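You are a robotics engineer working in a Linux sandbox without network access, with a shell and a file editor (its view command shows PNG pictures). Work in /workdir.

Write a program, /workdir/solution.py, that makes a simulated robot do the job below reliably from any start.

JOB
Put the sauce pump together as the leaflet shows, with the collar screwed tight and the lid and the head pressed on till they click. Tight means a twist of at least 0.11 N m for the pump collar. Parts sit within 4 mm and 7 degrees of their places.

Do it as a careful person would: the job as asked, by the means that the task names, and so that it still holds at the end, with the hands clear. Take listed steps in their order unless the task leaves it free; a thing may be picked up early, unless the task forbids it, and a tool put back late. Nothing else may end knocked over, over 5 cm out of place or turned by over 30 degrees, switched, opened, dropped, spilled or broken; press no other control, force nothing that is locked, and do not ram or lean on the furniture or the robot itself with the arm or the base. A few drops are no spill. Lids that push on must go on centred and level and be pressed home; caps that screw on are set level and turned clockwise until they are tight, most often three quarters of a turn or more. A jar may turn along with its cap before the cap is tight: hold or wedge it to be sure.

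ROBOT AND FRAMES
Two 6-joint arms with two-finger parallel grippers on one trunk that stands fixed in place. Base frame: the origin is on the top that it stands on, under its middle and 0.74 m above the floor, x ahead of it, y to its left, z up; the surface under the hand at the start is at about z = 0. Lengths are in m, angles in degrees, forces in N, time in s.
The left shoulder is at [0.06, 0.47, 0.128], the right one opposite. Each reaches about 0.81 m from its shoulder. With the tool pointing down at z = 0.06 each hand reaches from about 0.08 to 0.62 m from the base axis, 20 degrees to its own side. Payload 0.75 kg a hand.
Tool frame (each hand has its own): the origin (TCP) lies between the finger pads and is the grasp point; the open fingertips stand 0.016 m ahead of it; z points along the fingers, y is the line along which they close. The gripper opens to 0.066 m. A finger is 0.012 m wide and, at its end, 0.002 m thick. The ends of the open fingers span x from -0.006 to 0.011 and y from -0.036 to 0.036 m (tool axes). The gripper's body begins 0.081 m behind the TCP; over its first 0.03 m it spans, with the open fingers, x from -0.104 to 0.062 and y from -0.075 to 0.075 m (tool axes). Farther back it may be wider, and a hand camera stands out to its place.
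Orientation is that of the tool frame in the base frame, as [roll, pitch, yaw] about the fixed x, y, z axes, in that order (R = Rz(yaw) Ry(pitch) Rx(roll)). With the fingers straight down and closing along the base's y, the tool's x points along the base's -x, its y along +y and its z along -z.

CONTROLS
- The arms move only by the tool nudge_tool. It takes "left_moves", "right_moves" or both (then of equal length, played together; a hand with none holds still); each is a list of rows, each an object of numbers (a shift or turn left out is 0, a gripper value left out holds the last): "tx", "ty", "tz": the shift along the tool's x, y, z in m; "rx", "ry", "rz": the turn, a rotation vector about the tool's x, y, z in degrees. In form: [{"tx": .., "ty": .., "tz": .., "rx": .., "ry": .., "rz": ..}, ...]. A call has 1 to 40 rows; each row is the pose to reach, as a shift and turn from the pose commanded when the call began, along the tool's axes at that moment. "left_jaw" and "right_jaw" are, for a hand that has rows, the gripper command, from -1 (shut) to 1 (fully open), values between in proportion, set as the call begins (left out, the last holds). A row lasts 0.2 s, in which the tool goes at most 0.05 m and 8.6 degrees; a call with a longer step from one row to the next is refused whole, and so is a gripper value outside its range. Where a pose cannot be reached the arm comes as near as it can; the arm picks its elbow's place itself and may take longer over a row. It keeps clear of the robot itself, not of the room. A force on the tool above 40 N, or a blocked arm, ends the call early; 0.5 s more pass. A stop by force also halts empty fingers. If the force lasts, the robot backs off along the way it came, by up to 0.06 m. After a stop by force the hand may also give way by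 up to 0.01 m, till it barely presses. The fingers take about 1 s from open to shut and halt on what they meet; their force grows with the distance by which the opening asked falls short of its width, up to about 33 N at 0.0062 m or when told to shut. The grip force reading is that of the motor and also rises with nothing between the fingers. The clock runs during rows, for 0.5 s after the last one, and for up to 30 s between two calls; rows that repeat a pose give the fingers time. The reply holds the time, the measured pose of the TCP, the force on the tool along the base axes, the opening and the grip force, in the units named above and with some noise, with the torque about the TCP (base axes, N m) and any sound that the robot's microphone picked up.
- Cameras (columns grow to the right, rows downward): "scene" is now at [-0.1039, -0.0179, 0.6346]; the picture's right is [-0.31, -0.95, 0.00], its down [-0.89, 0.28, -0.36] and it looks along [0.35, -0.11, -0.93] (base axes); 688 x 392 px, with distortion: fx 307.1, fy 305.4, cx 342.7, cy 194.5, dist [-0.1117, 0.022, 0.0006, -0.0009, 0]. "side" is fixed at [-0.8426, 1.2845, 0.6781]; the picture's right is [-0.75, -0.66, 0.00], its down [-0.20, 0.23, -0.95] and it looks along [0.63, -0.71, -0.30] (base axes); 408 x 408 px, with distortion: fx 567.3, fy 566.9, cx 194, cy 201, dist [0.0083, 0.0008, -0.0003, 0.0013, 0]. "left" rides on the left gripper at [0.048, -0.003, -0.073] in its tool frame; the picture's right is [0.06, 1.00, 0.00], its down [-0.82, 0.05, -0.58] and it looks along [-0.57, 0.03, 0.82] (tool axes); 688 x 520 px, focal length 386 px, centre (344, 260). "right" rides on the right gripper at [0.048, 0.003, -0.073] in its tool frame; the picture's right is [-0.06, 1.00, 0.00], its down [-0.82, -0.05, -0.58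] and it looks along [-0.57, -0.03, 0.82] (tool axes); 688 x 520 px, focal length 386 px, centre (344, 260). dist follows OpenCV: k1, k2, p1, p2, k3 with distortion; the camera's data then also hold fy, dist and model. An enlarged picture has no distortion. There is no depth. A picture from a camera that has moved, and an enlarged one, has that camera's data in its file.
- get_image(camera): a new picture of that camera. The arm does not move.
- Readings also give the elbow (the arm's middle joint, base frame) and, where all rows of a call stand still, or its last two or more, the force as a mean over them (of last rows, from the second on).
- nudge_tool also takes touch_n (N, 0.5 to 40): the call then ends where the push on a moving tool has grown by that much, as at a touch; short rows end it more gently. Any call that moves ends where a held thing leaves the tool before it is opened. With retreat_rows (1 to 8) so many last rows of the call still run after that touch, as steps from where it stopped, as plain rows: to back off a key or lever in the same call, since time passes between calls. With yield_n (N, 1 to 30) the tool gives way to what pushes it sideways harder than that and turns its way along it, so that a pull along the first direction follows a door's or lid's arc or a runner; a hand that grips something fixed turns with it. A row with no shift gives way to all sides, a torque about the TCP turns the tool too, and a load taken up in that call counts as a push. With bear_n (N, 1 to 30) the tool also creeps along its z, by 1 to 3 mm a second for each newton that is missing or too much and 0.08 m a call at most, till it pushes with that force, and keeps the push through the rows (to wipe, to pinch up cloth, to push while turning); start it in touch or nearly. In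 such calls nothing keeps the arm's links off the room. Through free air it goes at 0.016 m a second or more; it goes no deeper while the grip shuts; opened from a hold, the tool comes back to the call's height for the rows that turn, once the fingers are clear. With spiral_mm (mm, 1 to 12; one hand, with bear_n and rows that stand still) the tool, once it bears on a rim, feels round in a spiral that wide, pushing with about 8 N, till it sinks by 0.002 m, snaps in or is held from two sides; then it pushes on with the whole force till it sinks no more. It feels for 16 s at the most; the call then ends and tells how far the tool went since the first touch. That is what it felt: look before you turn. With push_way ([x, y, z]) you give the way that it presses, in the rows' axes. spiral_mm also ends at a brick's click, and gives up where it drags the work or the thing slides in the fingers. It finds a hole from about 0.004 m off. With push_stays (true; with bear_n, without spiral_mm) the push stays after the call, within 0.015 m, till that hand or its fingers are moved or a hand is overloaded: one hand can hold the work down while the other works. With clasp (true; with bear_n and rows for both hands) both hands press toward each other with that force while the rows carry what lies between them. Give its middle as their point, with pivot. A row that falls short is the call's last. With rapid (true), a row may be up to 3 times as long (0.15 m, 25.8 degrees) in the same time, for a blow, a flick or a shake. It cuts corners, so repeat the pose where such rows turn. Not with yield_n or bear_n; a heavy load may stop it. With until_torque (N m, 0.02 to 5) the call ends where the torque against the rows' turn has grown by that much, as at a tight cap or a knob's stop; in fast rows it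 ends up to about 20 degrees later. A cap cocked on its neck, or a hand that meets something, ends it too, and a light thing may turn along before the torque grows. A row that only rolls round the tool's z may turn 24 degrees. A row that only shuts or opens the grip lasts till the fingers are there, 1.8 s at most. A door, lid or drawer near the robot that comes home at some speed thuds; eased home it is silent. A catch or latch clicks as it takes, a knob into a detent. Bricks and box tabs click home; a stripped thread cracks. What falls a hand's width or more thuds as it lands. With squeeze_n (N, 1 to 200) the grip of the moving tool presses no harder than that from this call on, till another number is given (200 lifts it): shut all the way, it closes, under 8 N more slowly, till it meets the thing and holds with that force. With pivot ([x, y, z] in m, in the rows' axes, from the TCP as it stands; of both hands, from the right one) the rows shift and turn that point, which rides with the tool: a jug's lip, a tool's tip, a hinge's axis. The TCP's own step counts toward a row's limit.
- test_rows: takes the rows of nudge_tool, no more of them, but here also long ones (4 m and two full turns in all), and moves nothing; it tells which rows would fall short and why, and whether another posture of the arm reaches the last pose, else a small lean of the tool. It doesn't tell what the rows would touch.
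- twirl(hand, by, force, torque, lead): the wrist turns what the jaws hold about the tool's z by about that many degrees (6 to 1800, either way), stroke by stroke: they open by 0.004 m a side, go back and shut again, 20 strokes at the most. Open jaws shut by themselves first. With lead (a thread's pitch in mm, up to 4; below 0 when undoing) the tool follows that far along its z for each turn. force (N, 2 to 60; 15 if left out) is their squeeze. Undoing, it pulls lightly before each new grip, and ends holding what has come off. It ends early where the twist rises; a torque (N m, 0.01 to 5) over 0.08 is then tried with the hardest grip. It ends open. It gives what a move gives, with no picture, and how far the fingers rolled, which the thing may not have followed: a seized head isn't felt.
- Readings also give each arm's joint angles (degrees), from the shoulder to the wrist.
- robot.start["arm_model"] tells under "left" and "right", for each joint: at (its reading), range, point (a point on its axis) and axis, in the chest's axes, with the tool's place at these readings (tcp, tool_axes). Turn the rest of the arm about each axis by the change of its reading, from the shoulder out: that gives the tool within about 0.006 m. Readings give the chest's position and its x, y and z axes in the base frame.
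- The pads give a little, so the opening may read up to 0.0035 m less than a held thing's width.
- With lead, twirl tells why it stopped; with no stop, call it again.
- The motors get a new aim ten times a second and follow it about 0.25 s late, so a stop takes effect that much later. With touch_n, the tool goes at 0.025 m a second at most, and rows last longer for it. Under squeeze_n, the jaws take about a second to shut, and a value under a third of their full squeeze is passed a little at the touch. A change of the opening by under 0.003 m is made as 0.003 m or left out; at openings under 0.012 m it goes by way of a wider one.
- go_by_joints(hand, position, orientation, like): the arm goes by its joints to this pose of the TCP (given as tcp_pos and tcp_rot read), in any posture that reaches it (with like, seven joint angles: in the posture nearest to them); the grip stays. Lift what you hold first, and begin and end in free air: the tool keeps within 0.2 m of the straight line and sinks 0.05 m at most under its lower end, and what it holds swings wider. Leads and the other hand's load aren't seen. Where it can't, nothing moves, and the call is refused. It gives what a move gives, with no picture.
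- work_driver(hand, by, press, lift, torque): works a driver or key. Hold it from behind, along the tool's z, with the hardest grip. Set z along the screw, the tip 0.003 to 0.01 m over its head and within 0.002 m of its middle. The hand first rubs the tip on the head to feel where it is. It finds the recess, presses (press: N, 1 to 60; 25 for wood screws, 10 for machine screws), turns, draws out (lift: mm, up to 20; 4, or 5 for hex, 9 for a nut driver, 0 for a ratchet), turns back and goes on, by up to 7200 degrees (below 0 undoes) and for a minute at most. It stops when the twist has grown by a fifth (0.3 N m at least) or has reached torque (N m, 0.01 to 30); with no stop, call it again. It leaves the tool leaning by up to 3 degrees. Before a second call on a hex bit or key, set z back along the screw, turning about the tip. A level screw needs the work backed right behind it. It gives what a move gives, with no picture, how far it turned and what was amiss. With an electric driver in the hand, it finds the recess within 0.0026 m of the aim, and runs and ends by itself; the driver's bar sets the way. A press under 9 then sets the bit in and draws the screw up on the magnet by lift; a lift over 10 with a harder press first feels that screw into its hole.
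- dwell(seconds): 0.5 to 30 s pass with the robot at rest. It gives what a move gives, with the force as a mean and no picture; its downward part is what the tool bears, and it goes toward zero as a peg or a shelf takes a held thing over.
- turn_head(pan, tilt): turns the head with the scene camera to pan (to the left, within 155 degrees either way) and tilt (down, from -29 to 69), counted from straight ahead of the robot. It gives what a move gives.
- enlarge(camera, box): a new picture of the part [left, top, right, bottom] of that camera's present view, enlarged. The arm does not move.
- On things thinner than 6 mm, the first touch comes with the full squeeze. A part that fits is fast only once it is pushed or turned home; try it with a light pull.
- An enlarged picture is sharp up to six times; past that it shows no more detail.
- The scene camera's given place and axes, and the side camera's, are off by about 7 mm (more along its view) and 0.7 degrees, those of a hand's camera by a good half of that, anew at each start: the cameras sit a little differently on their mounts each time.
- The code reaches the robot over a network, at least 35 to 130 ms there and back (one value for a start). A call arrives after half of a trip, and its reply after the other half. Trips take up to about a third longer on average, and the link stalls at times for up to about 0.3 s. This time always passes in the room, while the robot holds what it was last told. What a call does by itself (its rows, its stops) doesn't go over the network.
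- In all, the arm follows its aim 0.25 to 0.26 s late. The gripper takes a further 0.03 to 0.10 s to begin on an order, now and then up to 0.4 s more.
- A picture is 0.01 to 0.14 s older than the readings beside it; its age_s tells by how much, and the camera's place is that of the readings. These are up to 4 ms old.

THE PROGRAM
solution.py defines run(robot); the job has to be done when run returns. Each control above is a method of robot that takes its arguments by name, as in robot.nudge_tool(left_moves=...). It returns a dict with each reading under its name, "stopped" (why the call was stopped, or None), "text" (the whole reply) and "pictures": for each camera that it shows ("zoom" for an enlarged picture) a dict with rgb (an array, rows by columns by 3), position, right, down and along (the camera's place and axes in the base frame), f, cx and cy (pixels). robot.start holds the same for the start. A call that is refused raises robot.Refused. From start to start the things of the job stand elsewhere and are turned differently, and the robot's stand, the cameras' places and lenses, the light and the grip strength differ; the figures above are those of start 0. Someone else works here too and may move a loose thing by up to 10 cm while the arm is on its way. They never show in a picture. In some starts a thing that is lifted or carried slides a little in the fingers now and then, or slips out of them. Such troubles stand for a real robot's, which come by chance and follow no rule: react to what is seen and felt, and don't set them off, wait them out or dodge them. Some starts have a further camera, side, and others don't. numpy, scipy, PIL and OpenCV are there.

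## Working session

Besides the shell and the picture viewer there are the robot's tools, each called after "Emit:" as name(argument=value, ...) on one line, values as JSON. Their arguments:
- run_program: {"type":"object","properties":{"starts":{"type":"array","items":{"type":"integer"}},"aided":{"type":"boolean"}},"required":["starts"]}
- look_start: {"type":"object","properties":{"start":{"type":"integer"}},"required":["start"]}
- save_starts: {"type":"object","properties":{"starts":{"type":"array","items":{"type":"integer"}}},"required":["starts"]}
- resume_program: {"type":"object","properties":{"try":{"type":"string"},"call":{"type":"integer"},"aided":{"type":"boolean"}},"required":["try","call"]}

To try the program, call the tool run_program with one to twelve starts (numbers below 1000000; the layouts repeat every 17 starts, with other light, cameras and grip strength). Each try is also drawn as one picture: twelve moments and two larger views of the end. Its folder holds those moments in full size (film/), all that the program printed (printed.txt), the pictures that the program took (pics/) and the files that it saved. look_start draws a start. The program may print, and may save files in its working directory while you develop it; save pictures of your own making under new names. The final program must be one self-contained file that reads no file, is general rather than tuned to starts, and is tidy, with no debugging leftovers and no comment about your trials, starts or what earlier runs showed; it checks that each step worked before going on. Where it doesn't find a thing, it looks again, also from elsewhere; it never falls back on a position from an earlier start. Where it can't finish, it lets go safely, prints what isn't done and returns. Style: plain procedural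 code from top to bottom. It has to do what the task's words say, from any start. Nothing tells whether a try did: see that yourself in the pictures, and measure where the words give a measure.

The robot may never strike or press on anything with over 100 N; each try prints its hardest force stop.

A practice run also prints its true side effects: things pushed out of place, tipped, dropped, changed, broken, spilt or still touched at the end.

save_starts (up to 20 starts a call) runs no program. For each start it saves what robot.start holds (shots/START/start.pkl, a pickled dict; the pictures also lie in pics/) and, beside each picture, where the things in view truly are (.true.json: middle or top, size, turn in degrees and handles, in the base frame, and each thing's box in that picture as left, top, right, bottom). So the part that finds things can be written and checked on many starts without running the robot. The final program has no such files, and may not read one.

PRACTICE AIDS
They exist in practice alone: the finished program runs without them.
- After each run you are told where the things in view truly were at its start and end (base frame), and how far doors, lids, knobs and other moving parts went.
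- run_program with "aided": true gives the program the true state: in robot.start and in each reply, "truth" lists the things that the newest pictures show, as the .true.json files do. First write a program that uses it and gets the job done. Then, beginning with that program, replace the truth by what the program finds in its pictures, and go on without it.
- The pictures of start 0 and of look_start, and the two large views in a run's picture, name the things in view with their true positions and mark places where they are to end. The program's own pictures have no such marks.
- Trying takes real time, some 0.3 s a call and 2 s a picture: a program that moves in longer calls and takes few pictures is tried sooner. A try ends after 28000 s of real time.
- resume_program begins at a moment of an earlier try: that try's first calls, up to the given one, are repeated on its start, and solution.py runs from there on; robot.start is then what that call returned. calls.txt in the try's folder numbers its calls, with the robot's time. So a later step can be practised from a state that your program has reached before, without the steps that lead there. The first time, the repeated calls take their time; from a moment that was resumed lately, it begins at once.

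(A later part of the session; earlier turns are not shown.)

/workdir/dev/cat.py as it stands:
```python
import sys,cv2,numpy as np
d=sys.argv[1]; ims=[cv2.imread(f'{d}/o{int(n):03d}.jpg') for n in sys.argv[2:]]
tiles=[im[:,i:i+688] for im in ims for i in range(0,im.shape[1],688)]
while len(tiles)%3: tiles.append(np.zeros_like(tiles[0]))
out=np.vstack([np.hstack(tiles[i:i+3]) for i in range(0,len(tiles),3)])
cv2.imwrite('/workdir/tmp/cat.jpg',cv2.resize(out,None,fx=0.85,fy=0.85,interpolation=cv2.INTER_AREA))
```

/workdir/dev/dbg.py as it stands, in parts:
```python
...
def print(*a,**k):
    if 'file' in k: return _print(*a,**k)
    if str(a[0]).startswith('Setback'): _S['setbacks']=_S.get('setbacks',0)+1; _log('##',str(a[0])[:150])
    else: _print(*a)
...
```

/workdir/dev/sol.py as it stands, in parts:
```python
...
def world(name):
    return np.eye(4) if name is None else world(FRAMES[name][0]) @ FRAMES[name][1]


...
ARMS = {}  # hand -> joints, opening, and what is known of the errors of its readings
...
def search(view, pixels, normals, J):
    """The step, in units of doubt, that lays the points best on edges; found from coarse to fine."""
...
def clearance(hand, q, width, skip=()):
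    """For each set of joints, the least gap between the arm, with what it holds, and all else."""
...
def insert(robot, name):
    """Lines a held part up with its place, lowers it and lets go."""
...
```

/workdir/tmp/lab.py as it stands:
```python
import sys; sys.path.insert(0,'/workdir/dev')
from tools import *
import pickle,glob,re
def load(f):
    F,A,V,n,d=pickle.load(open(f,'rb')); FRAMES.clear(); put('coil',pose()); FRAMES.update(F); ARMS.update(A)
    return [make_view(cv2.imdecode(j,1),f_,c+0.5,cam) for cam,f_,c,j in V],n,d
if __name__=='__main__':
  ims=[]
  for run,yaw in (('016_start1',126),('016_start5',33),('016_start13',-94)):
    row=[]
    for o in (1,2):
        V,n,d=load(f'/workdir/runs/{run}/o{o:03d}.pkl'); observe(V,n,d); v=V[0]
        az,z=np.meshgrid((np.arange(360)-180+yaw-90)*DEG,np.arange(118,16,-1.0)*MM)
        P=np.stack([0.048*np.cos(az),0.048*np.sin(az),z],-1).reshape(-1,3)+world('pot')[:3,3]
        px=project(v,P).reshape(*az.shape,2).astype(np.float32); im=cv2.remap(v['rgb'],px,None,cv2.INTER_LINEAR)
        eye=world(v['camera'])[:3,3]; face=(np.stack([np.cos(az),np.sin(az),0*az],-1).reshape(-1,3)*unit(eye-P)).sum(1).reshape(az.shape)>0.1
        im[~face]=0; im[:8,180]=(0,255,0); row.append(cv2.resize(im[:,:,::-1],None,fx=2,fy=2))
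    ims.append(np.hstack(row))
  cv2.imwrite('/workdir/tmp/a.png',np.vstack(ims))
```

Emit:
run_program(starts=[0,2,3,4,6,7,8,11,12,14,15,16], aided=true)

```text
start 0: the program ran to its end; ended at 1017 s after 591 calls; force stops 0; side effects: none; picture: runs/021_start0/film.png
truly, at the start (base frame, m): sauce pot middle [0.213, -0.044, 0.059], turned -116.0 degrees; pump barrel middle [0.28, -0.217, 0.073], turned -38.0 degrees; valve ball middle [0.237, -0.319, 0.007], turned 14.0 degrees; pump spring middle [0.083, -0.262, 0.01], turned -89.0 degrees; pump plunger middle [0.19, -0.27, 0.058], turned -90.0 degrees; pot lid middle [0.354, 0.262, 0.025], turned 166.0 degrees; pump collar middle [0.214, 0.135, 0.026], turned -112.0 degrees; pump head middle [0.081, 0.163, 0.016], turned -26.0 degrees; sauce pump works board middle [0.24, -0.23, 0.017], turned -90.0 degrees; label feeder middle [0.226, 0.64, 0.038], turned -90.0 degrees; sauce pump leaflet middle [0.503, -0.043, 0.133], turned -89.0 degrees; sauce pump cap board middle [0.255, 0.17, 0.009], turned -90.0 degrees
truly, at the end (base frame, m): sauce pot middle [0.213, -0.044, 0.059], turned -116.0 degrees; pump barrel middle [0.213, -0.044, 0.094], turned -11.0 degrees; pump spring middle [0.213, -0.044, 0.089], turned 170.0 degrees; pump plunger middle [0.213, -0.045, 0.176], turned 59.0 degrees; pot lid middle [0.213, -0.044, 0.124], turned -15.0 degrees; pump collar middle [0.213, -0.044, 0.148], turned -93.0 degrees; pump head middle [0.191, -0.034, 0.227], turned -115.0 degrees; sauce pump works board middle [0.24, -0.23, 0.017], turned -90.0 degrees; sauce pump cap board middle [0.255, 0.17, 0.009], turned -90.0 degrees; label feeder middle [0.226, 0.64, 0.038], turned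 -90.0 degrees; sauce pump leaflet middle [0.503, -0.043, 0.133], turned -89.0 degrees
The sauce pump is put together.
real 1700 s, setbacks 0

start 2: the program ran to its end; ended at 837 s after 518 calls; force stops 0; side effects: none; picture: runs/021_start2/film.png
truly, at the start (base frame, m): sauce pot middle [0.183, -0.05, 0.059], turned -68.0 degrees; pump barrel middle [0.209, -0.176, 0.073], turned 159.0 degrees; valve ball middle [0.342, -0.293, 0.015], turned 113.0 degrees; pump spring middle [0.213, -0.348, 0.01], turned -178.0 degrees; pump plunger middle [0.19, -0.27, 0.058], turned -90.0 degrees; pot lid middle [0.298, 0.118, 0.028], turned 106.0 degrees; pump collar middle [0.163, 0.265, 0.023], turned 131.0 degrees; pump head middle [0.087, 0.176, 0.013], turned -131.0 degrees; label feeder middle [0.226, 0.64, 0.038], turned -90.0 degrees; sauce pump works board middle [0.24, -0.23, 0.017], turned -90.0 degrees; sauce pump cap board middle [0.255, 0.17, 0.009], turned -90.0 degrees; sauce pump leaflet middle [0.502, -0.021, 0.133], turned -91.0 degrees
truly, at the end (base frame, m): sauce pot middle [0.183, -0.05, 0.059], turned -68.0 degrees; pump barrel middle [0.183, -0.049, 0.094], turned 146.0 degrees; pump plunger middle [0.183, -0.049, 0.176], turned 61.0 degrees; pot lid middle [0.183, -0.05, 0.124], turned -60.0 degrees; pump collar middle [0.183, -0.05, 0.148], turned -75.0 degrees; pump head middle [0.161, -0.059, 0.228], turned -68.0 degrees; sauce pump works board middle [0.24, -0.231, 0.017], turned -90.0 degrees; sauce pump cap board middle [0.255, 0.17, 0.009], turned -90.0 degrees; label feeder middle [0.226, 0.64, 0.038], turned -90.0 degrees
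The sauce pump is put together.
real 1662 s, setbacks 1

start 3: the program ran to its end; ended at 937 s after 559 calls; force stops 0; side effects: none; picture: runs/021_start3/film.png
truly, at the start (base frame, m): sauce pot middle [0.202, -0.04, 0.059], turned -59.0 degrees; pump barrel middle [0.323, -0.07, 0.016], turned 179.0 degrees; valve ball middle [0.258, -0.201, 0.015], turned 40.0 degrees; pump spring middle [0.081, -0.273, 0.01], turned -90.0 degrees; pump plunger middle [0.19, -0.27, 0.058], turned -90.0 degrees; pot lid middle [0.321, 0.186, 0.028], turned -84.0 degrees; pump collar middle [0.22, 0.189, 0.026], turned -95.0 degrees; pump head middle [0.146, 0.326, 0.016], turned 78.0 degrees; sauce pump leaflet middle [0.501, 0.032, 0.133], turned -93.0 degrees; sauce pump cap board middle [0.255, 0.17, 0.009], turned -90.0 degrees; sauce pump works board middle [0.24, -0.23, 0.017], turned -90.0 degrees
truly, at the end (base frame, m): sauce pot middle [0.202, -0.04, 0.059], turned -59.0 degrees; pump barrel middle [0.203, -0.04, 0.094], turned -107.0 degrees; valve ball middle [0.203, -0.041, 0.041], turned 49.0 degrees; pump spring middle [0.202, -0.039, 0.089], turned 70.0 degrees; pump plunger middle [0.202, -0.04, 0.176], turned 61.0 degrees; pot lid middle [0.202, -0.04, 0.124], turned 95.0 degrees; pump collar middle [0.202, -0.04, 0.148], turned -87.0 degrees; pump head middle [0.178, -0.042, 0.227], turned -85.0 degrees; sauce pump works board middle [0.239, -0.232, 0.017], turned -90.0 degrees; sauce pump cap board middle [0.255, 0.17, 0.009], turned -90.0 degrees; label feeder middle [0.226, 0.64, 0.038], turned -90.0 degrees
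The sauce pump is put together.
real 1707 s, setbacks 1

start 4: the program ran to its end; ended at 829 s after 504 calls; force stops 0; side effects: none; picture: runs/021_start4/film.png
truly, at the start (base frame, m): sauce pot middle [0.262, -0.002, 0.059], turned 104.0 degrees; pump barrel middle [0.275, -0.115, 0.032], turned 25.0 degrees; valve ball middle [0.172, -0.32, 0.015], turned 6.0 degrees; pump spring middle [0.369, -0.119, 0.01], turned 153.0 degrees; pump plunger middle [0.203, -0.303, 0.058], turned -85.0 degrees; pot lid middle [0.315, 0.17, 0.028], turned -90.0 degrees; pump collar middle [0.117, 0.205, 0.023], turned 130.0 degrees; pump head middle [0.186, 0.128, 0.024], turned -90.0 degrees; sauce pump works board middle [0.249, -0.258, 0.017], turned -85.0 degrees; label feeder middle [0.226, 0.64, 0.038], turned -90.0 degrees; sauce pump leaflet middle [0.5, -0.107, 0.133], turned -92.0 degrees; sauce pump cap board middle [0.255, 0.17, 0.009], turned -90.0 degrees
truly, at the end (base frame, m): sauce pot middle [0.262, -0.002, 0.059], turned 104.0 degrees; pump barrel middle [0.262, -0.003, 0.094], turned 68.0 degrees; pump plunger middle [0.262, -0.003, 0.176], turned 154.0 degrees; pot lid middle [0.262, -0.002, 0.124], turned -105.0 degrees; pump collar middle [0.262, -0.002, 0.148], turned 164.0 degrees; pump head middle [0.285, 0.003, 0.229], turned 105.0 degrees; sauce pump works board middle [0.248, -0.258, 0.017], turned -85.0 degrees; sauce pump cap board middle [0.255, 0.171, 0.009], turned -90.0 degrees; label feeder middle [0.226, 0.64, 0.038], turned -90.0 degrees; sauce pump leaflet middle [0.5, -0.107, 0.133], turned -92.0 degrees
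The sauce pump is put together.
real 1592 s, setbacks 0

start 6: the program ran to its end; ended at 796 s after 504 calls; force stops 0; side effects: none; picture: runs/021_start6/film.png
truly, at the start (base frame, m): sauce pot middle [0.219, -0.021, 0.059], turned -135.0 degrees; pump barrel middle [0.352, -0.196, 0.073], turned -164.0 degrees; valve ball middle [0.157, -0.317, 0.015], turned -111.0 degrees; pump spring middle [0.24, -0.316, 0.046], turned -35.0 degrees; pump plunger middle [0.204, -0.297, 0.058], turned -97.0 degrees; pot lid middle [0.293, 0.164, 0.028], turned -34.0 degrees; pump collar middle [0.161, 0.258, 0.024], turned 22.0 degrees; pump head middle [0.125, 0.143, 0.024], turned -108.0 degrees; sauce pump leaflet middle [0.502, -0.03, 0.133], turned -90.0 degrees; sauce pump cap board middle [0.255, 0.17, 0.009], turned -90.0 degrees; sauce pump works board middle [0.259, -0.263, 0.017], turned -97.0 degrees
truly, at the end (base frame, m): sauce pot middle [0.219, -0.021, 0.059], turned -135.0 degrees; pump barrel middle [0.219, -0.021, 0.094], turned -123.0 degrees; pump spring middle [0.218, -0.021, 0.089], turned -48.0 degrees; pump plunger middle [0.219, -0.021, 0.176], turned 160.0 degrees; pot lid middle [0.219, -0.021, 0.124], turned -62.0 degrees; pump collar middle [0.219, -0.021, 0.148], turned -120.0 degrees; pump head middle [0.202, -0.004, 0.228], turned -135.0 degrees; sauce pump works board middle [0.259, -0.264, 0.017], turned -97.0 degrees; sauce pump cap board middle [0.255, 0.17, 0.009], turned -90.0 degrees; label feeder middle [0.226, 0.64, 0.038], turned -90.0 degrees
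The sauce pump is put together.
real 1530 s, setbacks 0

start 7: the program ran to its end; ended at 835 s after 522 calls; force stops 0; side effects: none; picture: runs/021_start7/film.png
truly, at the start (base frame, m): sauce pot middle [0.157, -0.035, 0.059], turned -39.0 degrees; pump barrel middle [0.246, -0.385, 0.016], turned 2.0 degrees; valve ball middle [0.157, -0.22, 0.015], turned -104.0 degrees; pump spring middle [-0.014, -0.137, 0.01], turned -107.0 degrees; pump plunger middle [0.09, -0.27, 0.058], turned -90.0 degrees; pot lid middle [0.197, 0.249, 0.028], turned 92.0 degrees; pump collar middle [0.037, 0.249, 0.023], turned -170.0 degrees; pump head middle [0.083, 0.12, 0.024], turned -164.0 degrees; label feeder middle [0.126, 0.64, 0.038], turned -90.0 degrees; sauce pump works board middle [0.14, -0.23, 0.017], turned -90.0 degrees
truly, at the end (base frame, m): sauce pot middle [0.157, -0.035, 0.059], turned -39.0 degrees; pump barrel middle [0.158, -0.036, 0.094], turned 174.0 degrees; pump spring middle [0.158, -0.036, 0.089], turned 4.0 degrees; pump plunger middle [0.157, -0.036, 0.176], turned 136.0 degrees; pot lid middle [0.157, -0.035, 0.124], turned 77.0 degrees; pump collar middle [0.157, -0.035, 0.148], turned -118.0 degrees; pump head middle [0.142, -0.055, 0.228], turned -39.0 degrees; sauce pump works board middle [0.14, -0.231, 0.017], turned -90.0 degrees; sauce pump cap board middle [0.155, 0.17, 0.009], turned -90.0 degrees; label feeder middle [0.126, 0.64, 0.038], turned -90.0 degrees; sauce pump leaflet middle [0.401, -0.036, 0.133], turned -90.0 degrees
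The sauce pump is put together.
real 1700 s, setbacks 0

start 8: the program ran to its end; ended at 821 s after 506 calls; force stops 0; side effects: none; picture: runs/021_start8/film.png
truly, at the start (base frame, m): sauce pot middle [0.166, -0.043, 0.059], turned -171.0 degrees; pump barrel middle [0.318, -0.283, 0.073], turned -44.0 degrees; valve ball middle [0.233, -0.163, 0.015], turned 172.0 degrees; pump spring middle [0.295, -0.104, 0.01], turned -174.0 degrees; pump plunger middle [0.173, -0.26, 0.058], turned -94.0 degrees; pot lid middle [0.285, 0.228, 0.028], turned 10.0 degrees; pump collar middle [0.153, 0.258, 0.023], turned -44.0 degrees; pump head middle [0.128, 0.162, 0.024], turned -69.0 degrees; sauce pump leaflet middle [0.503, -0.015, 0.133], turned -89.0 degrees; sauce pump cap board middle [0.251, 0.156, 0.009], turned -95.0 degrees; sauce pump works board middle [0.226, -0.223, 0.017], turned -94.0 degrees
truly, at the end (base frame, m): sauce pot middle [0.166, -0.043, 0.059], turned -172.0 degrees; pump barrel middle [0.166, -0.044, 0.094], turned 0.0 degrees; pump spring middle [0.166, -0.044, 0.089], turned 6.0 degrees; pump plunger middle [0.167, -0.042, 0.176], turned 144.0 degrees; pot lid middle [0.166, -0.043, 0.124], turned 84.0 degrees; pump collar middle [0.166, -0.043, 0.148], turned 125.0 degrees; pump head middle [0.164, -0.016, 0.228], turned -173.0 degrees; sauce pump works board middle [0.226, -0.223, 0.017], turned -94.0 degrees; sauce pump cap board middle [0.251, 0.156, 0.009], turned -95.0 degrees; label feeder middle [0.226, 0.64, 0.038], turned -90.0 degrees
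The sauce pump is put together.
real 1654 s, setbacks 0

start 11: the program ran to its end; ended at 847 s after 536 calls; force stops 0; side effects: none; picture: runs/021_start11/film.png
truly, at the start (base frame, m): sauce pot middle [0.259, -0.029, 0.059], turned 170.0 degrees; pump barrel middle [0.325, -0.204, 0.073], turned 106.0 degrees; valve ball middle [0.123, -0.2, 0.015], turned 38.0 degrees; pump spring middle [0.182, -0.114, 0.01], turned 26.0 degrees; pump plunger middle [0.194, -0.273, 0.058], turned -79.0 degrees; pot lid middle [0.303, 0.246, 0.028], turned 110.0 degrees; pump collar middle [0.173, 0.246, 0.026], turned 86.0 degrees; pump head middle [0.06, 0.155, 0.016], turned -8.0 degrees; sauce pump leaflet middle [0.503, 0.005, 0.133], turned -89.0 degrees; sauce pump cap board middle [0.255, 0.17, 0.009], turned -90.0 degrees; sauce pump works board middle [0.236, -0.224, 0.017], turned -79.0 degrees
truly, at the end (base frame, m): sauce pot middle [0.26, -0.029, 0.059], turned 170.0 degrees; pump barrel middle [0.259, -0.03, 0.094], turned 125.0 degrees; valve ball middle [0.259, -0.03, 0.041], turned -19.0 degrees; pump spring middle [0.258, -0.029, 0.089], turned 113.0 degrees; pump plunger middle [0.259, -0.03, 0.176], turned 146.0 degrees; pot lid middle [0.26, -0.029, 0.124], turned -54.0 degrees; pump collar middle [0.26, -0.029, 0.148], turned 116.0 degrees; pump head middle [0.264, -0.006, 0.228], turned 168.0 degrees; sauce pump works board middle [0.235, -0.226, 0.017], turned -79.0 degrees; sauce pump cap board middle [0.255, 0.17, 0.009], turned -90.0 degrees; label feeder middle [0.226, 0.64, 0.038], turned -90.0 degrees
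The sauce pump is put together.
real 1657 s, setbacks 0

start 12: the program ran to its end; ended at 795 s after 507 calls; force stops 0; side effects: none; picture: runs/021_start12/film.png
truly, at the start (base frame, m): sauce pot middle [0.181, -0.034, 0.059], turned -16.0 degrees; pump barrel middle [0.329, -0.16, 0.073], turned -22.0 degrees; valve ball middle [0.168, -0.207, 0.015], turned -169.0 degrees; pump spring middle [0.276, -0.175, 0.046], turned 58.0 degrees; pump plunger middle [0.185, -0.271, 0.058], turned -93.0 degrees; pot lid middle [0.323, 0.141, 0.028], turned 8.0 degrees; pump collar middle [0.27, 0.264, 0.023], turned -128.0 degrees; pump head middle [0.186, 0.128, 0.024], turned -90.0 degrees; sauce pump leaflet middle [0.495, -0.03, 0.133], turned -90.0 degrees; sauce pump cap board middle [0.255, 0.17, 0.009], turned -90.0 degrees; sauce pump works board middle [0.237, -0.233, 0.017], turned -93.0 degrees
truly, at the end (base frame, m): sauce pot middle [0.181, -0.035, 0.059], turned -16.0 degrees; pump barrel middle [0.181, -0.034, 0.094], turned 5.0 degrees; valve ball middle [0.182, -0.034, 0.041], turned -154.0 degrees; pump spring middle [0.181, -0.034, 0.089], turned 63.0 degrees; pump plunger middle [0.182, -0.035, 0.176], turned 145.0 degrees; pot lid middle [0.181, -0.035, 0.124], turned -23.0 degrees; pump collar middle [0.181, -0.035, 0.148], turned 41.0 degrees; pump head middle [0.175, -0.058, 0.227], turned -17.0 degrees; sauce pump works board middle [0.237, -0.233, 0.017], turned -93.0 degrees; sauce pump cap board middle [0.255, 0.171, 0.009], turned -90.0 degrees; label feeder middle [0.226, 0.64, 0.038], turned -90.0 degrees; sauce pump leaflet middle [0.495, -0.03, 0.133], turned -90.0 degrees
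The sauce pump is put together.
real 1602 s, setbacks 0

start 14: the program ran to its end; ended at 822 s after 506 calls; force stops 0; side effects: none; picture: runs/021_start14/film.png
truly, at the start (base frame, m): sauce pot middle [0.181, -0.052, 0.059], turned -4.0 degrees; pump barrel middle [0.137, -0.206, 0.073], turned 117.0 degrees; valve ball middle [0.005, -0.272, 0.007], turned -119.0 degrees; pump spring middle [0.373, -0.353, 0.01], turned -175.0 degrees; pump plunger middle [0.19, -0.27, 0.058], turned -90.0 degrees; pot lid middle [0.305, 0.195, 0.028], turned 16.0 degrees; pump collar middle [0.189, 0.211, 0.026], turned -87.0 degrees; pump head middle [0.098, 0.221, 0.018], turned -98.0 degrees; label feeder middle [0.226, 0.64, 0.038], turned -90.0 degrees; sauce pump works board middle [0.24, -0.23, 0.017], turned -90.0 degrees; sauce pump leaflet middle [0.495, -0.03, 0.133], turned -90.0 degrees; sauce pump cap board middle [0.251, 0.172, 0.009], turned -87.0 degrees
truly, at the end (base frame, m): sauce pot middle [0.181, -0.052, 0.059], turned -4.0 degrees; pump barrel middle [0.182, -0.051, 0.094], turned 58.0 degrees; valve ball middle [0.181, -0.051, 0.041], turned 109.0 degrees; pump spring middle [0.181, -0.051, 0.089], turned -100.0 degrees; pump plunger middle [0.181, -0.052, 0.176], turned 59.0 degrees; pot lid middle [0.181, -0.052, 0.124], turned -149.0 degrees; pump collar middle [0.181, -0.052, 0.148], turned -82.0 degrees; pump head middle [0.179, -0.076, 0.227], turned -4.0 degrees; sauce pump works board middle [0.24, -0.23, 0.017], turned -90.0 degrees; sauce pump cap board middle [0.251, 0.172, 0.009], turned -87.0 degrees; label feeder middle [0.226, 0.64, 0.038], turned -90.0 degrees; sauce pump leaflet middle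 [0.495, -0.03, 0.133], turned -90.0 degrees
The sauce pump is put together.
real 1643 s, setbacks 0

start 15: the program ran to its end; ended at 930 s after 583 calls; force stops 0; side effects: none; picture: runs/021_start15/film.png
truly, at the start (base frame, m): sauce pot middle [0.196, -0.034, 0.059], turned 153.0 degrees; pump barrel middle [0.292, -0.168, 0.073], turned -86.0 degrees; valve ball middle [0.205, -0.198, 0.015], turned -95.0 degrees; pump spring middle [0.231, -0.259, 0.046], turned -149.0 degrees; pump plunger middle [0.177, -0.273, 0.058], turned -95.0 degrees; pot lid middle [0.315, 0.17, 0.028], turned -90.0 degrees; pump collar middle [0.122, 0.248, 0.022], turned 133.0 degrees; pump head middle [0.07, 0.135, 0.016], turned -146.0 degrees; label feeder middle [0.226, 0.64, 0.038], turned -90.0 degrees; sauce pump works board middle [0.231, -0.238, 0.017], turned -95.0 degrees; sauce pump leaflet middle [0.5, -0.081, 0.133], turned -92.0 degrees; sauce pump cap board middle [0.255, 0.17, 0.009], turned -90.0 degrees
truly, at the end (base frame, m): sauce pot middle [0.196, -0.034, 0.059], turned 153.0 degrees; pump barrel middle [0.196, -0.034, 0.094], turned -71.0 degrees; pump spring middle [0.197, -0.034, 0.089], turned 90.0 degrees; pump plunger middle [0.196, -0.034, 0.176], turned 54.0 degrees; pot lid middle [0.196, -0.034, 0.124], turned -120.0 degrees; pump collar middle [0.196, -0.034, 0.148], turned 170.0 degrees; pump head middle [0.207, -0.012, 0.227], turned 151.0 degrees; sauce pump works board middle [0.23, -0.238, 0.017], turned -95.0 degrees; sauce pump cap board middle [0.255, 0.17, 0.009], turned -90.0 degrees; label feeder middle [0.226, 0.64, 0.038], turned -90.0 degrees; sauce pump leaflet middle [0.5, -0.081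, 0.133], turned -92.0 degrees
The sauce pump is put together.
real 1729 s, setbacks 0

start 16: the program ran to its end; ended at 825 s after 510 calls; force stops 0; side effects: none; picture: runs/021_start16/film.png
truly, at the start (base frame, m): sauce pot middle [0.274, -0.058, 0.059], turned -88.0 degrees; pump barrel middle [0.361, -0.169, 0.073], turned -59.0 degrees; valve ball middle [0.337, -0.223, 0.015], turned -73.0 degrees; pump spring middle [0.417, -0.349, 0.01], turned 1.0 degrees; pump plunger middle [0.29, -0.27, 0.058], turned -90.0 degrees; pot lid middle [0.357, 0.224, 0.028], turned 89.0 degrees; pump collar middle [0.217, 0.248, 0.023], turned 151.0 degrees; pump head middle [0.332, 0.105, 0.017], turned -162.0 degrees; sauce pump cap board middle [0.351, 0.176, 0.009], turned -93.0 degrees; sauce pump leaflet middle [0.597, 0.075, 0.133], turned -92.0 degrees; sauce pump works board middle [0.34, -0.23, 0.017], turned -90.0 degrees
truly, at the end (base frame, m): sauce pot middle [0.274, -0.058, 0.059], turned -88.0 degrees; pump barrel middle [0.274, -0.059, 0.094], turned -44.0 degrees; valve ball middle [0.274, -0.058, 0.041], turned -145.0 degrees; pump spring middle [0.273, -0.058, 0.089], turned 81.0 degrees; pump plunger middle [0.273, -0.058, 0.176], turned 63.0 degrees; pot lid middle [0.274, -0.058, 0.124], turned 60.0 degrees; pump collar middle [0.274, -0.058, 0.148], turned 158.0 degrees; pump head middle [0.247, -0.057, 0.227], turned -89.0 degrees; sauce pump works board middle [0.34, -0.23, 0.017], turned -90.0 degrees; sauce pump cap board middle [0.351, 0.176, 0.009], turned -93.0 degrees; label feeder middle [0.326, 0.64, 0.038], turned -90.0 degrees
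The sauce pump is put together.
real 1621 s, setbacks 0
```

```bash
cd /workdir; for r in runs/021_*; do echo ${r#runs/021_} $(grep -E "LABEL|##|SEAT head" $r/log.txt | sed -E 's/^ *[0-9]+\/ *[0-9]+ //; s/ +/ /g' | tr '\n' ';'); done; cat tmp/b6.txt
```

```text
start0 c520 LABEL 92 156 true -206.0;c589 SEAT head True [ 0.6 -0.7 0.9] [-1.2 0.1 -0.1];
start11 c477 LABEL 72 77 true 80.0;c534 SEAT head True [-0.6 -0. 0.7] [-0.2 -0.5 0.6];
start12 c466 LABEL 70 254 true -106.0;c505 SEAT head True [0.5 0.1 1.2] [ 1.8 0.4 -0.4];
start14 c470 LABEL 72 267 true -94.0;c504 SEAT head True [-0.1 0.7 0.8] [ 0.4 -1.8 -1.4];
start15 c524 LABEL 75 61 true 63.0;c581 SEAT head True [-0.2 -0.5 0.9] [-2. -1.7 0.1];
start16 c468 LABEL 71 180 true -178.0;c508 SEAT head True [-2. 0.7 0.7] [-1.6 -1.4 0.9];
start2 c86 ## Setback: the right arm was stopped: stopped in row 6 (right hand): the held thing left the tool; the commanded pose is now the measured one;c474 LABEL 71 199 true -158.0;c516 SEAT head True [0.3 0.5 1. ] [-1.9 0.6 3.3];
start3 c471 LABEL 72 210 true -149.0;c487 ## Setback: the head is not where it was;c506 LABEL 79 210 true -149.0;c557 SEAT head True [-0.1 0.3 0.8] [-1.1 -2.1 -3. ];
start4 c454 LABEL 70 16 true 14.0;c502 SEAT head True [ 0.1 -0.3 0.8] [ 1.4 -1.9 -0.5];
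start6 c456 LABEL 68 135 true -225.0;c502 SEAT head True [0.3 0.3 0.7] [ 1. 0. -0.1];
start7 c479 LABEL 71 231 true -129.0;c520 SEAT head True [-0. -0.9 0.7] [-1.3 0.2 -0.4];
start8 c467 LABEL 70 99 true -262.0;c504 SEAT head True [1.2 3.8 1.2] [-0.1 0.7 -1. ];
22
0 h [554 577 590 597 602 606 596] 0.8
0 r [560 589 603 606 600 577 546] 0
0 ri [553 584 605 606 597 576 547] 0
0 x [568 592 602 606 607 605 593] 0
0 y [558 583 600 606 608 605 578] 0.3
[60.  40.3  8. ] [[0.0, 0.0], [19.5, 0.0], [19.5, 25.8], [15.5, 25.8], [15.5, 0.5], [0.0, 0.5]]
1 h [604 607 608 609 610 611 613] 1.6
1 r [610 608 610 613 614 612 604] 0
1 ri [613 612 613 613 614 617 617] 0.8
1 x [608 611 617 617 617 615 611] 0
1 y [606 612 616 617 616 613 610] 0
[ 60. -40.   8.] [[0.0, 0.0], [7.0, 0.0], [7.0, 25.6], [6.8, 26.6], [0.0, 26.6]]
2 h [615 618 618 616 617 618 620] 1.6
2 r [617 615 618 620 619 620 617] 0
2 ri [614 616 619 619 618 614 606] 0
2 x [613 619 620 620 617 612 606] 0
2 y [611 614 618 620 620 615 608] 0
[-50.  40.   8.] [[0.0, 0.0], [8.5, 0.0], [8.5, 3.6], [5.5, 3.6], [5.5, 0.5], [0.0, 0.5]]
3 h [599 609 616 621 622 623 622] 0.8
3 r [583 603 625 623 605 580 564] 0
3 ri [607 613 611 623 626 602 566] 0.3
3 x [589 619 626 626 619 600 569] 0
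3 y [596 627 630 626 618 601 570] -0.3
[-50.  -40.3   8. ] [[0.0, 0.0], [15.7, 0.0], [15.7, 18.8], [12.5, 18.8], [12.5, 0.5], [0.0, 0.5]]
```

```bash
cd /workdir; dev/lg 021_start3 472 560 'jaws|settle|drive|survey' 150; python3 dev/cat.py runs/021_start3 $(grep -E "obs [0-9]+ head" runs/021_start3/log.txt | tail -2 | sed -E 's/.*obs ([0-9]+).*/\1/')
```

```text
c473 obs 73 head [68] pot [0] | head [-0.7 2.2 0.2] 5.1 | left [2.5 2.5 -2.7] 0.6 
c473 plan_handover left head 0.038
c473 -> plan_handover (2721,_) cpu 0.3
c473 close_on left head 79
c478 obs 74 head [68 77] pot [0 0] | head [0. 0. 0.] 0.2 | left [0.6 0.9 -0.7] 0.2 
c481 lift head
c483 obs 75 head [78] pot [0] | head [-0.3 0. 0.1] 0.2 
c483 insert head
c483 hand_over head
c483 plan_handover left head 0.036
c483 -> plan_handover (2762,_) cpu 0.8
c487 obs 76 head [45 20] pot [71 60] | head [-5.1 3.7 1.2] 23.9 | left [0.1 -1.5 1.3] 0.9 | right [-0.6 -0.2 0.1] 0.6 | pot [-0.3 -0.5 0. ] 0.0 
c487 ## Setback: the head is not where it was
c487 recover
c488 lift head
c488 install head
c499 read_label
c502 obs 77 pot [61] pot [61] | pot [0.2 0.4 0. ] 0.0 | left [-1.1 -0.7 0.4] 0.3 err [7.3 -3.5 -0. ]
c505 obs 78 pot [65] pot [65] | pot [-0.2 0. 0. ] 0.0 | right [0.2 0.5 0. ] 0.5 err [7.2 -3.4 -0. ]
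c506 LABEL 79 210 true -149.0
c506 insert head
c506 hand_over head
c506 plan_handover left head 0.036
c506 -> plan_handover (1089,_) cpu 1.7
c510 obs 80 head [61 45] pot [62 0] | head [-0.4 3.5 -1.1] 6.7 | left [-0.2 0.6 1.8] 0.6 | right [0.2 1.7 1.8] 0.6 | pot [0.3 -0.6 0. ] 0.0 
c513 obs 81 head [63 53] pot [62 0] | head [-0.1 -0.2 0.1] 0.4 | left [-0.1 -0.3 0.1] 0.1 | right [0.7 0.5 -0.7] 0.3 | pot [-0.5 -0.4 0. ] 0.0 
c513 close_on right head 1089
c519 obs 82 head [52 64 53] pot [0 64 0] | head [0.6 0.4 0.8] 0.5 | left [0.5 0.1 0.9] 0.4 | right [0.8 1. 0.3] 0.5 | pot [0.2 -0.6 0. ] 0.0 
c530 obs 83 head [51] pot [0] | head [0.5 0.3 -0.1] 0.9 | right [0.1 0.2 -0.2] 0.1 
c532 line_up head (right,scene,left)
c535 obs 84 head [59 49 60] pot [90 70 76] | head [-1. -0.9 0.4] 0.8 | left [-1.5 -1.5 0.6] 0.4 | right [-0.7 -0.9 -0.6] 1.1 | pot [0.7 0.6 0. ] 0.0 
c540 obs 85 head [60 50 61] pot [95 72 75] | head [0.4 -0.3 -0.2] 0.2 | left [0.1 0.2 -0. ] 0.1 | right [0.4 -0.2 -0.2] 0.1 | pot [0.3 -0.2 0. ] 0.0 
c545 obs 86 head [59 50 60] pot [95 74 78] | head [0.3 0.2 0.3] 0.2 | left [-0. -0.1 -0.2] 0.1 | right [0.3 0.1 0.3] 0.1 | pot [0.2 -0. 0. ] 0.0 
c545 sink head 0.007
c546 press head
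c550 TEXT nudge_tool ['heard: snap'] None
c551 truth plunger [0.204, -0.041, 0.178] yaw 61.0 tilt 2
c552 truth plunger [0.202, -0.04, 0.176] yaw 61.0 tilt 0
c552 truth head [0.178, -0.042, 0.227] yaw -85.0 tilt 2
c553 is_seated head
c557 obs 87 head [58 63 57] pot [73 69 61] | head [-1.2 1.6 0.3] 3.9 | left [0.1 -0.1 -0. ] 0.0 | right [2.2 -0.3 0.4] 0.4 
c557 -> is_seated True cpu 3.4
c557 SEAT head True [-0.1 0.3 0.8] [-1.1 -2.1 -3. ]
c557 clear_away
c559 FINAL pot [0.202, -0.04, 0.059] y-59.0 t0; barrel [0.203, -0.04, 0.094] y-107.0 t0; ball [0.203, -0.041, 0.041] y49.0 t6; spring [0.202, -0.039, 
c559 END
```

View /workdir/tmp/cat.jpg

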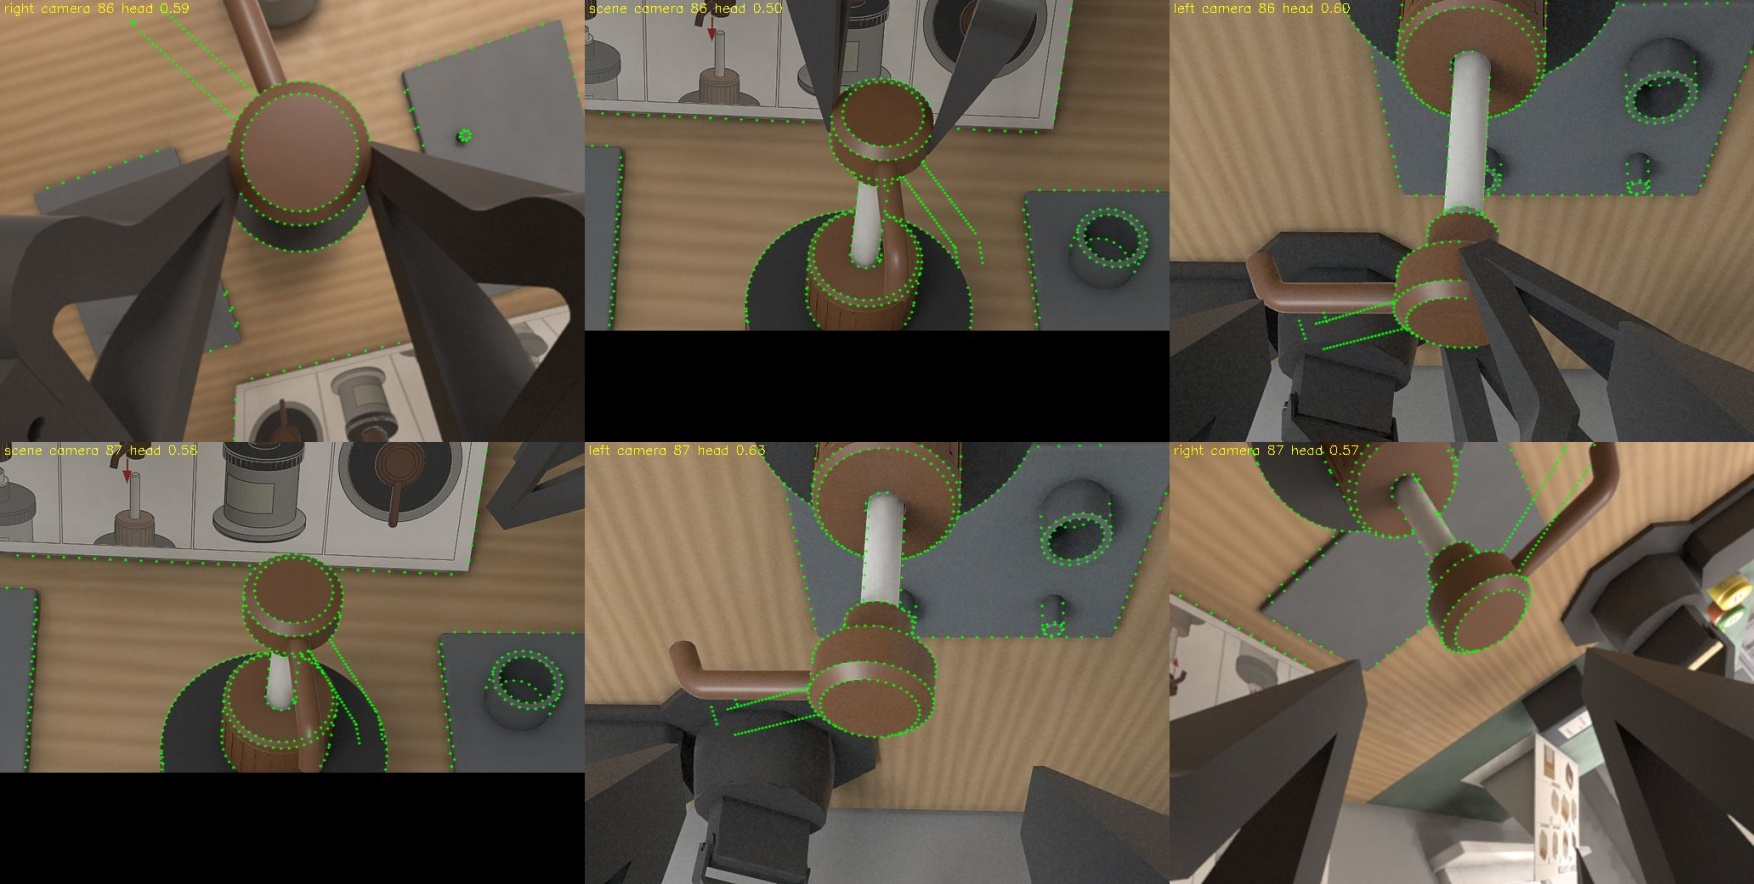

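```bash
cd /workdir; python3 dev/cat.py runs/021_start3 75 76 80; python3 - <<'E'
import cv2
im=cv2.imread('/workdir/tmp/cat.jpg'); cv2.imwrite('/workdir/tmp/cat.jpg',cv2.resize(im[:,:1170],None,fx=0.8,fy=0.8,interpolation=cv2.INTER_AREA))
E
```

```text
(no output)
```

View /workdir/tmp/cat.jpg

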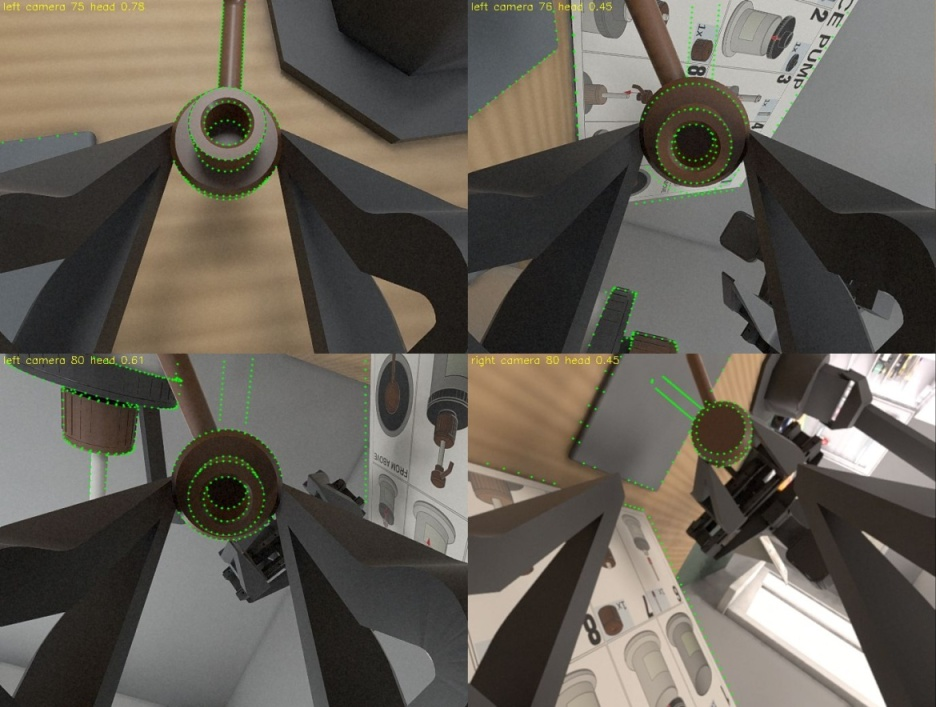

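```bash
cd /workdir; dev/lg 021_start3 473 487 'obs|plan' 170; cat > tmp/b7.py <<'E'
import sys; sys.path.insert(0,'tmp'); sys.path.insert(0,'dev')
from lab import *
V,n,d=load('runs/021_start3/o076.pkl'); q1=ARMS['left']['q']; print(np.degrees(q1), clearance('left',q1[None],0.036),world('head')[:3,3])
V,n,d=load('runs/021_start3/o075.pkl'); q0=ARMS['left']['q']; print(clearance('left',np.linspace(q0,q1,20),0.036)*1000)
E
python3 tmp/b7.py; grep -h -E "obs [0-9]+ (lid|barrel|ball|spring|plunger|collar|head)" runs/021_*/log.txt /dev/null | python3 -c "
import sys,re
for l in sys.stdin:
    m=re.search(r'obs (\d+) (\w+) \[([ \d]+)\].*?\| \2 \[([^\]]*)\] ([\d.]+)',l)
    if m:
        v=[float(x) for x in m[4].split()]
        if (sum(x*x for x in v)**.5>6 or float(m[5])>7): print(re.sub(' +',' ',l.strip())[10:150])
"
```

```text
c473 close_on left head 79
c474 jaws {'left_jaw': 0.61} 0.0533 0.0659
c475 settle left [-9.1 -7.7 2. ] 5.5 -> [1.6 0.5 0.9] 0.6 in 1
c477 settle left [-23.6 5.5 -24.4] 0.6 -> [0. 0.6 0.4] 0.6 in 2
c480 settle left [-0.6 -0.3 1.1] 0.8 -> [-0. -0.4 0.1] 0.8 in 2
c481 jaws {'left_jaw': -1.0, 'squeeze_n': 200} 0.0363 0.0659
c481 lift head
c482 settle left [0. 0. 54.5] 0.0 -> [1.9 -0.5 0.6] 0.5 in 1
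c483 insert head
c483 hand_over head
c484 drive left n2 push 0 want [66.3 -169.7 53.7] short [2.6 -0.1 -3.2] F [0.2, -1.4, 3.5] w 36.3 q [-90. 15. 138. 101. 81. -77.]
c485 drive right n1 push 0 want [-7.7 452.3 -94.7] short [-1.7 2.7 11.9] F [-6.6, -12.4, -3.3] w 65.9 q [60. 27. 66. 32. 58. 100.]
c487 ## Setback: the head is not where it was
c487 recover
[-90.24  14.43 138.13  99.92  80.22 -76.6 ] [0.03] [0.25 0.17 0.12]
[30.   30.   26.7  19.17 15.79 16.69 21.67 30.   30.   30.   30.   30.   30.   30.   30.   30.   30.   30.   30.   30.  ]
176 obs 42 ball [38] pot [0] | ball [ 2.6 -25.4 2.1] 0.0 | right [ 0.6 0.7 -1.3] 1.0 err [6.8 0.4 8.4]
183 obs 44 ball [63 56] pot [0 0] | ball [-0.1 -2. -7.4] 0.0 | right [ 0. 0.6 -1.1] 0.3 err [ 5.4 1.4 -0. ]
199 obs 46 ball [62 0 46] pot [70 79 71] | ball [ 2.7 4.1 -4.4] 0.2 | left [-0.5 -0.3 -1.2] 0.3 | right [-0.4 0.8 -0.3] 0.2 | pot [1.2 1.4 0
209 obs 31 spring [33 43] pot [55 72] | spring [ 2.7 -3.6 -5.2] 8.1 | right [ 3.4 -1.1 0.7] 0.6 | pot [-0.1 -0. 0. ] 0.0 err [ 0.7 -6.6 -1.3
220 obs 33 spring [38 0 56] pot [44 85 71] | spring [-7.1 -1. -3.5] 20.0 | left [ 0.2 -0.8 0.3] 0.3 | right [ 1.7 -0.7 1.7] 0.3 | pot [-0.4 
154 obs 24 ball [65] pot [0] | ball [-0.6 0.7 -7.5] 0.2 | right [-1. 0. -0.4] 0.2 err [ 0.9 0.7 -6.9]
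159 obs 25 ball [80 0 79] pot [74 79 70] | ball [-1. -3.2 5.5] 0.6 | left [-0.3 -1.4 -1.3] 0.6 | right [ 0.7 -0.6 -2.3] 0.6 | pot [0.2 0.1 0
202 obs 32 spring [53 53 58] pot [68 78 76] | spring [ 2.9 -4.6 -3.7] 1.0 | left [-0.4 -0.1 -0.9] 0.2 | right [ 3.3 -4.1 -4.3] 0.7 | pot [-0
6 obs 6 lid [68 71 75] pot [ 0 71 69] | lid [ 0.5 -0.2 -8.3] 0.1 | left [ 0.4 -0.3 1.1] 0.1 | right [2.6 0.5 2.2] 0.7 | pot [-0.2 -0.4 0. ] 
249 obs 35 spring [50] pot [76] | spring [-1.3 2.8 1. ] 8.7 | right [-0.1 1.4 0.4] 0.4 | pot [ 0.2 -1.8 0. ] 0.0 err [-2.9 1.7 1.3]
223 obs 34 spring [54 52 51] pot [ 0 86 64] | spring [ 5.6 -1.9 -2.6] 3.1 | left [ 0. -0.1 0.2] 0.2 | right [ 2.5 -1.6 -3.1] 1.0 | pot [-0.1
167 obs 25 ball [71] pot [46] | ball [ 4.5 2.9 -10.6] 0.5 | right [ 0.5 -0.3 0.4] 0.5 | pot [-0.6 0.2 0. ] 0.0 err [ 4.9 1. -10.6]
172 obs 26 ball [73 0 50] pot [69 73 71] | ball [-0.3 -5.5 13.5] 0.5 | left [-0.8 -0.5 -0.9] 0.9 | right [1.9 0.9 1.8] 0.5 | pot [ 0.2 -1.4 
487 obs 76 head [45 20] pot [71 60] | head [-5.1 3.7 1.2] 23.9 | left [ 0.1 -1.5 1.3] 0.9 | right [-0.6 -0.2 0.1] 0.6 | pot [-0.3 -0.5 0. ] 
```

```bash
cd /workdir; cat > dev/stat.py <<'E'
import sys,glob,re,numpy as np
P='lid barrel ball spring plunger collar head'.split()
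for run in sorted(glob.glob(f'/workdir/runs/{sys.argv[1]}_*'),key=lambda r:int(r.split('start')[1])):
    L=open(run+'/log.txt').read().split('\n'); row={p:[0,0,None,''] for p in P}; cur=None; M=0; st=0
    for l in L:
        m=re.search(r'c\d+ +(line_up|sink|is_seated|hunt|hand_over|screw_collar) ?(\w*)',l)
        if m:
            cur=m[1],m[2]
            if m[1]=='line_up': row[m[2]][1]+=1
            if m[1] in('hunt','hand_over') and m[2] in row: row[m[2]][3]+={'hunt':'H','hand_over':'O'}[m[1]]
        m=re.search(r'obs \d+ (\w+) \[([ \d]+)\]',l)
        if m and cur==('line_up',m[1]):
            row[m[1]][0]+=1; e=re.search(r'err \[([^\]]*)\]',l); q=max(map(int,m[2].split()))
            row[m[1]][2]='q%d e%.1f'%(q,np.hypot(*map(float,e[1].split()[:2]))) if e else 'q%d'%q
        m=re.search(r'roll ([\d.]+) .*M \[.*, (.*?)\]',l)
        if m: M=float(m[2]); st+=float(m[1])>5
    print(run.split('start')[1].rjust(5),' | '.join('%s%s %d/%d %s'%(p[:3],r[3],r[0],r[1],r[2]) for p,r in row.items()),'| st',st,M)
E
python3 dev/stat.py 021; grep -h -E "SEAT (lid|barrel|plunger|collar)" runs/021_*/log.txt | sed -E 's/.*SEAT //; s/[][]/ /g' | awk '{n[$1]++; z[$1]=z[$1]" "$5; l[$1]=l[$1]" "sprintf("%.1f",sqrt($3*$3+$4*$4))} END{for(k in n) print k,"z",z[k],"lat",l[k]}'; for s in 0 4 6; do grep -E "push [1-9]|snap" runs/021_start$s/log.txt | grep -v "z \[\]" | sed -E 's/.*push ([0-9]+).*F \[.*, (.*)\] w.* z (.*)/\1:\2:\3/; s/.*snap.*/SNAP/' | tr '\n' ' '; echo; done
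```

```text
    0 lid 3/1 q71 e0.5 | bar 3/1 q84 e0.7 | balH 4/1 q80 e0.6 | spr 3/1 q66 e1.2 | plu 3/1 q70 e0.4 | col 3/1 q75 e1.1 | heaO 3/1 q79 | st 8 0.36
    2 lid 3/1 q72 e0.6 | bar 3/1 q81 e0.9 | bal 3/1 q75 e0.4 | spr 2/1 q55 e1.0 | plu 2/1 q68 e0.6 | col 3/1 q73 e0.4 | hea 3/1 q78 | st 9 0.4
    3 lid 3/1 q69 e0.7 | bar 3/1 q88 e1.1 | bal 3/1 q73 e0.5 | spr 3/1 q62 e0.8 | plu 3/1 q73 e0.8 | col 3/1 q72 e2.1 | heaOO 3/1 q60 | st 9 0.35
    4 lid 3/1 q73 e0.5 | bar 3/1 q90 e0.5 | bal 2/1 q75 e1.3 | spr 3/1 q58 e0.7 | plu 2/1 q81 e0.5 | col 3/1 q70 e2.3 | hea 4/1 q75 | st 9 0.34
    6 lid 3/1 q76 e0.1 | bar 3/1 q85 e0.8 | bal 3/1 q93 e0.7 | spr 3/1 q60 e0.2 | plu 2/1 q76 e0.3 | col 3/1 q78 e0.7 | hea 3/1 q90 | st 8 0.37
    7 lid 3/1 q78 e0.6 | bar 3/1 q86 e1.0 | bal 3/1 q72 e1.1 | spr 3/1 q60 e0.5 | plu 3/1 q67 e1.2 | col 3/1 q74 e2.1 | hea 3/1 q77 | st 9 0.39
    8 lid 3/1 q75 e0.5 | bar 3/1 q90 e0.6 | bal 3/1 q86 e0.6 | spr 3/1 q61 e0.7 | plu 3/1 q73 e0.5 | col 3/1 q77 e0.4 | hea 3/1 q81 | st 8 0.42
   11 lid 3/1 q71 e1.1 | bar 3/1 q92 e0.5 | bal 3/1 q77 e0.4 | spr 3/1 q66 e0.8 | plu 3/1 q77 e0.7 | col 3/1 q68 e2.1 | heaO 3/1 q71 | st 9 0.38
   12 lid 3/1 q79 e0.2 | bar 3/1 q81 e0.8 | bal 3/1 q69 e0.8 | spr 3/1 q59 e1.3 | plu 3/1 q78 e0.7 | col 3/1 q73 e0.7 | hea 3/1 q84 | st 8 0.44
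   14 lid 3/1 q86 e0.8 | bar 3/1 q83 e0.9 | bal 3/1 q74 e0.4 | spr 3/1 q55 e1.2 | plu 3/1 q73 e0.7 | col 3/1 q74 e3.3 | hea 3/1 q78 | st 9 0.37
   15 lid 4/1 q77 e0.4 | bar 6/1 q90 e0.5 | bal 3/1 q91 e1.1 | spr 4/1 q54 e2.1 | plu 2/1 q71 e0.9 | col 3/1 q77 e1.0 | heaO 3/1 q80 | st 9 0.38
   16 lid 3/1 q79 e0.5 | bar 3/1 q88 e0.6 | bal 3/1 q79 e0.9 | spr 3/1 q57 e0.7 | plu 3/1 q73 e0.6 | col 3/1 q75 e1.4 | hea 3/1 q81 | st 9 0.36
barrel z  0.5 0.3 0.4 0.4 0.3 0.3 0.3 0.4 0.2 0.2 0.6 0.2 lat  0.3 0.7 1.1 0.3 0.4 0.6 0.4 0.6 0.8 0.6 0.4 0.4
lid z  1.1 0.9 0.7 1.3 0.9 0.9 0.9 1.2 1.1 1.1 1.1 1. lat  0.3 0.2 0.1 0.2 0.2 0.1 0.1 0.1 0.1 0.1 0.1 0.3
plunger z  0.2 0.5 0.1 0.7 0.2 0.4 -0. 0.7 -0.2 0.2 -0.4 -0. lat  1.0 1.5 0.6 0.1 0.7 1.6 0.6 0.6 0.9 0.6 0.6 0.8
collar z  -0.2 -0.1 -0.2 -0.2 -1.2 -0.2 -0.3 -0.3 -0.4 -0.3 -0.2 -0.3 lat  0.6 0.3 0.1 0.4 0.8 0.2 0.1 0.5 2.6 0.2 0.3 0.4
6:1.6:[0.127] 8:4.1:[0.127] 11:10.5:[0.125] 14:12.2:[0.125] 16:13.1:[0.125] 18:11.0:[0.125] SNAP 21:20.5:[0.124] 6:11.5:[0.236] 8:4.9:[0.233] 11:15.8:[0.232] 14:8.7:[0.232] SNAP 16:12.2:[0.227] 
6:-0.2:[0.127] 8:9.5:[0.126] 11:12.2:[0.125] 14:8.7:[0.125] SNAP 16:15.2:[0.124] 6:12.3:[0.233] 8:14.9:[0.233] SNAP 11:16.2:[0.228] 
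6:-0.7:[0.127] 8:7.4:[0.126] 11:11.6:[0.125] SNAP 14:13.9:[0.124] 6:8.1:[0.235] 8:7.7:[0.234] 11:10.7:[0.233] 14:14.7:[0.233] SNAP 16:16.4:[0.228] 
```

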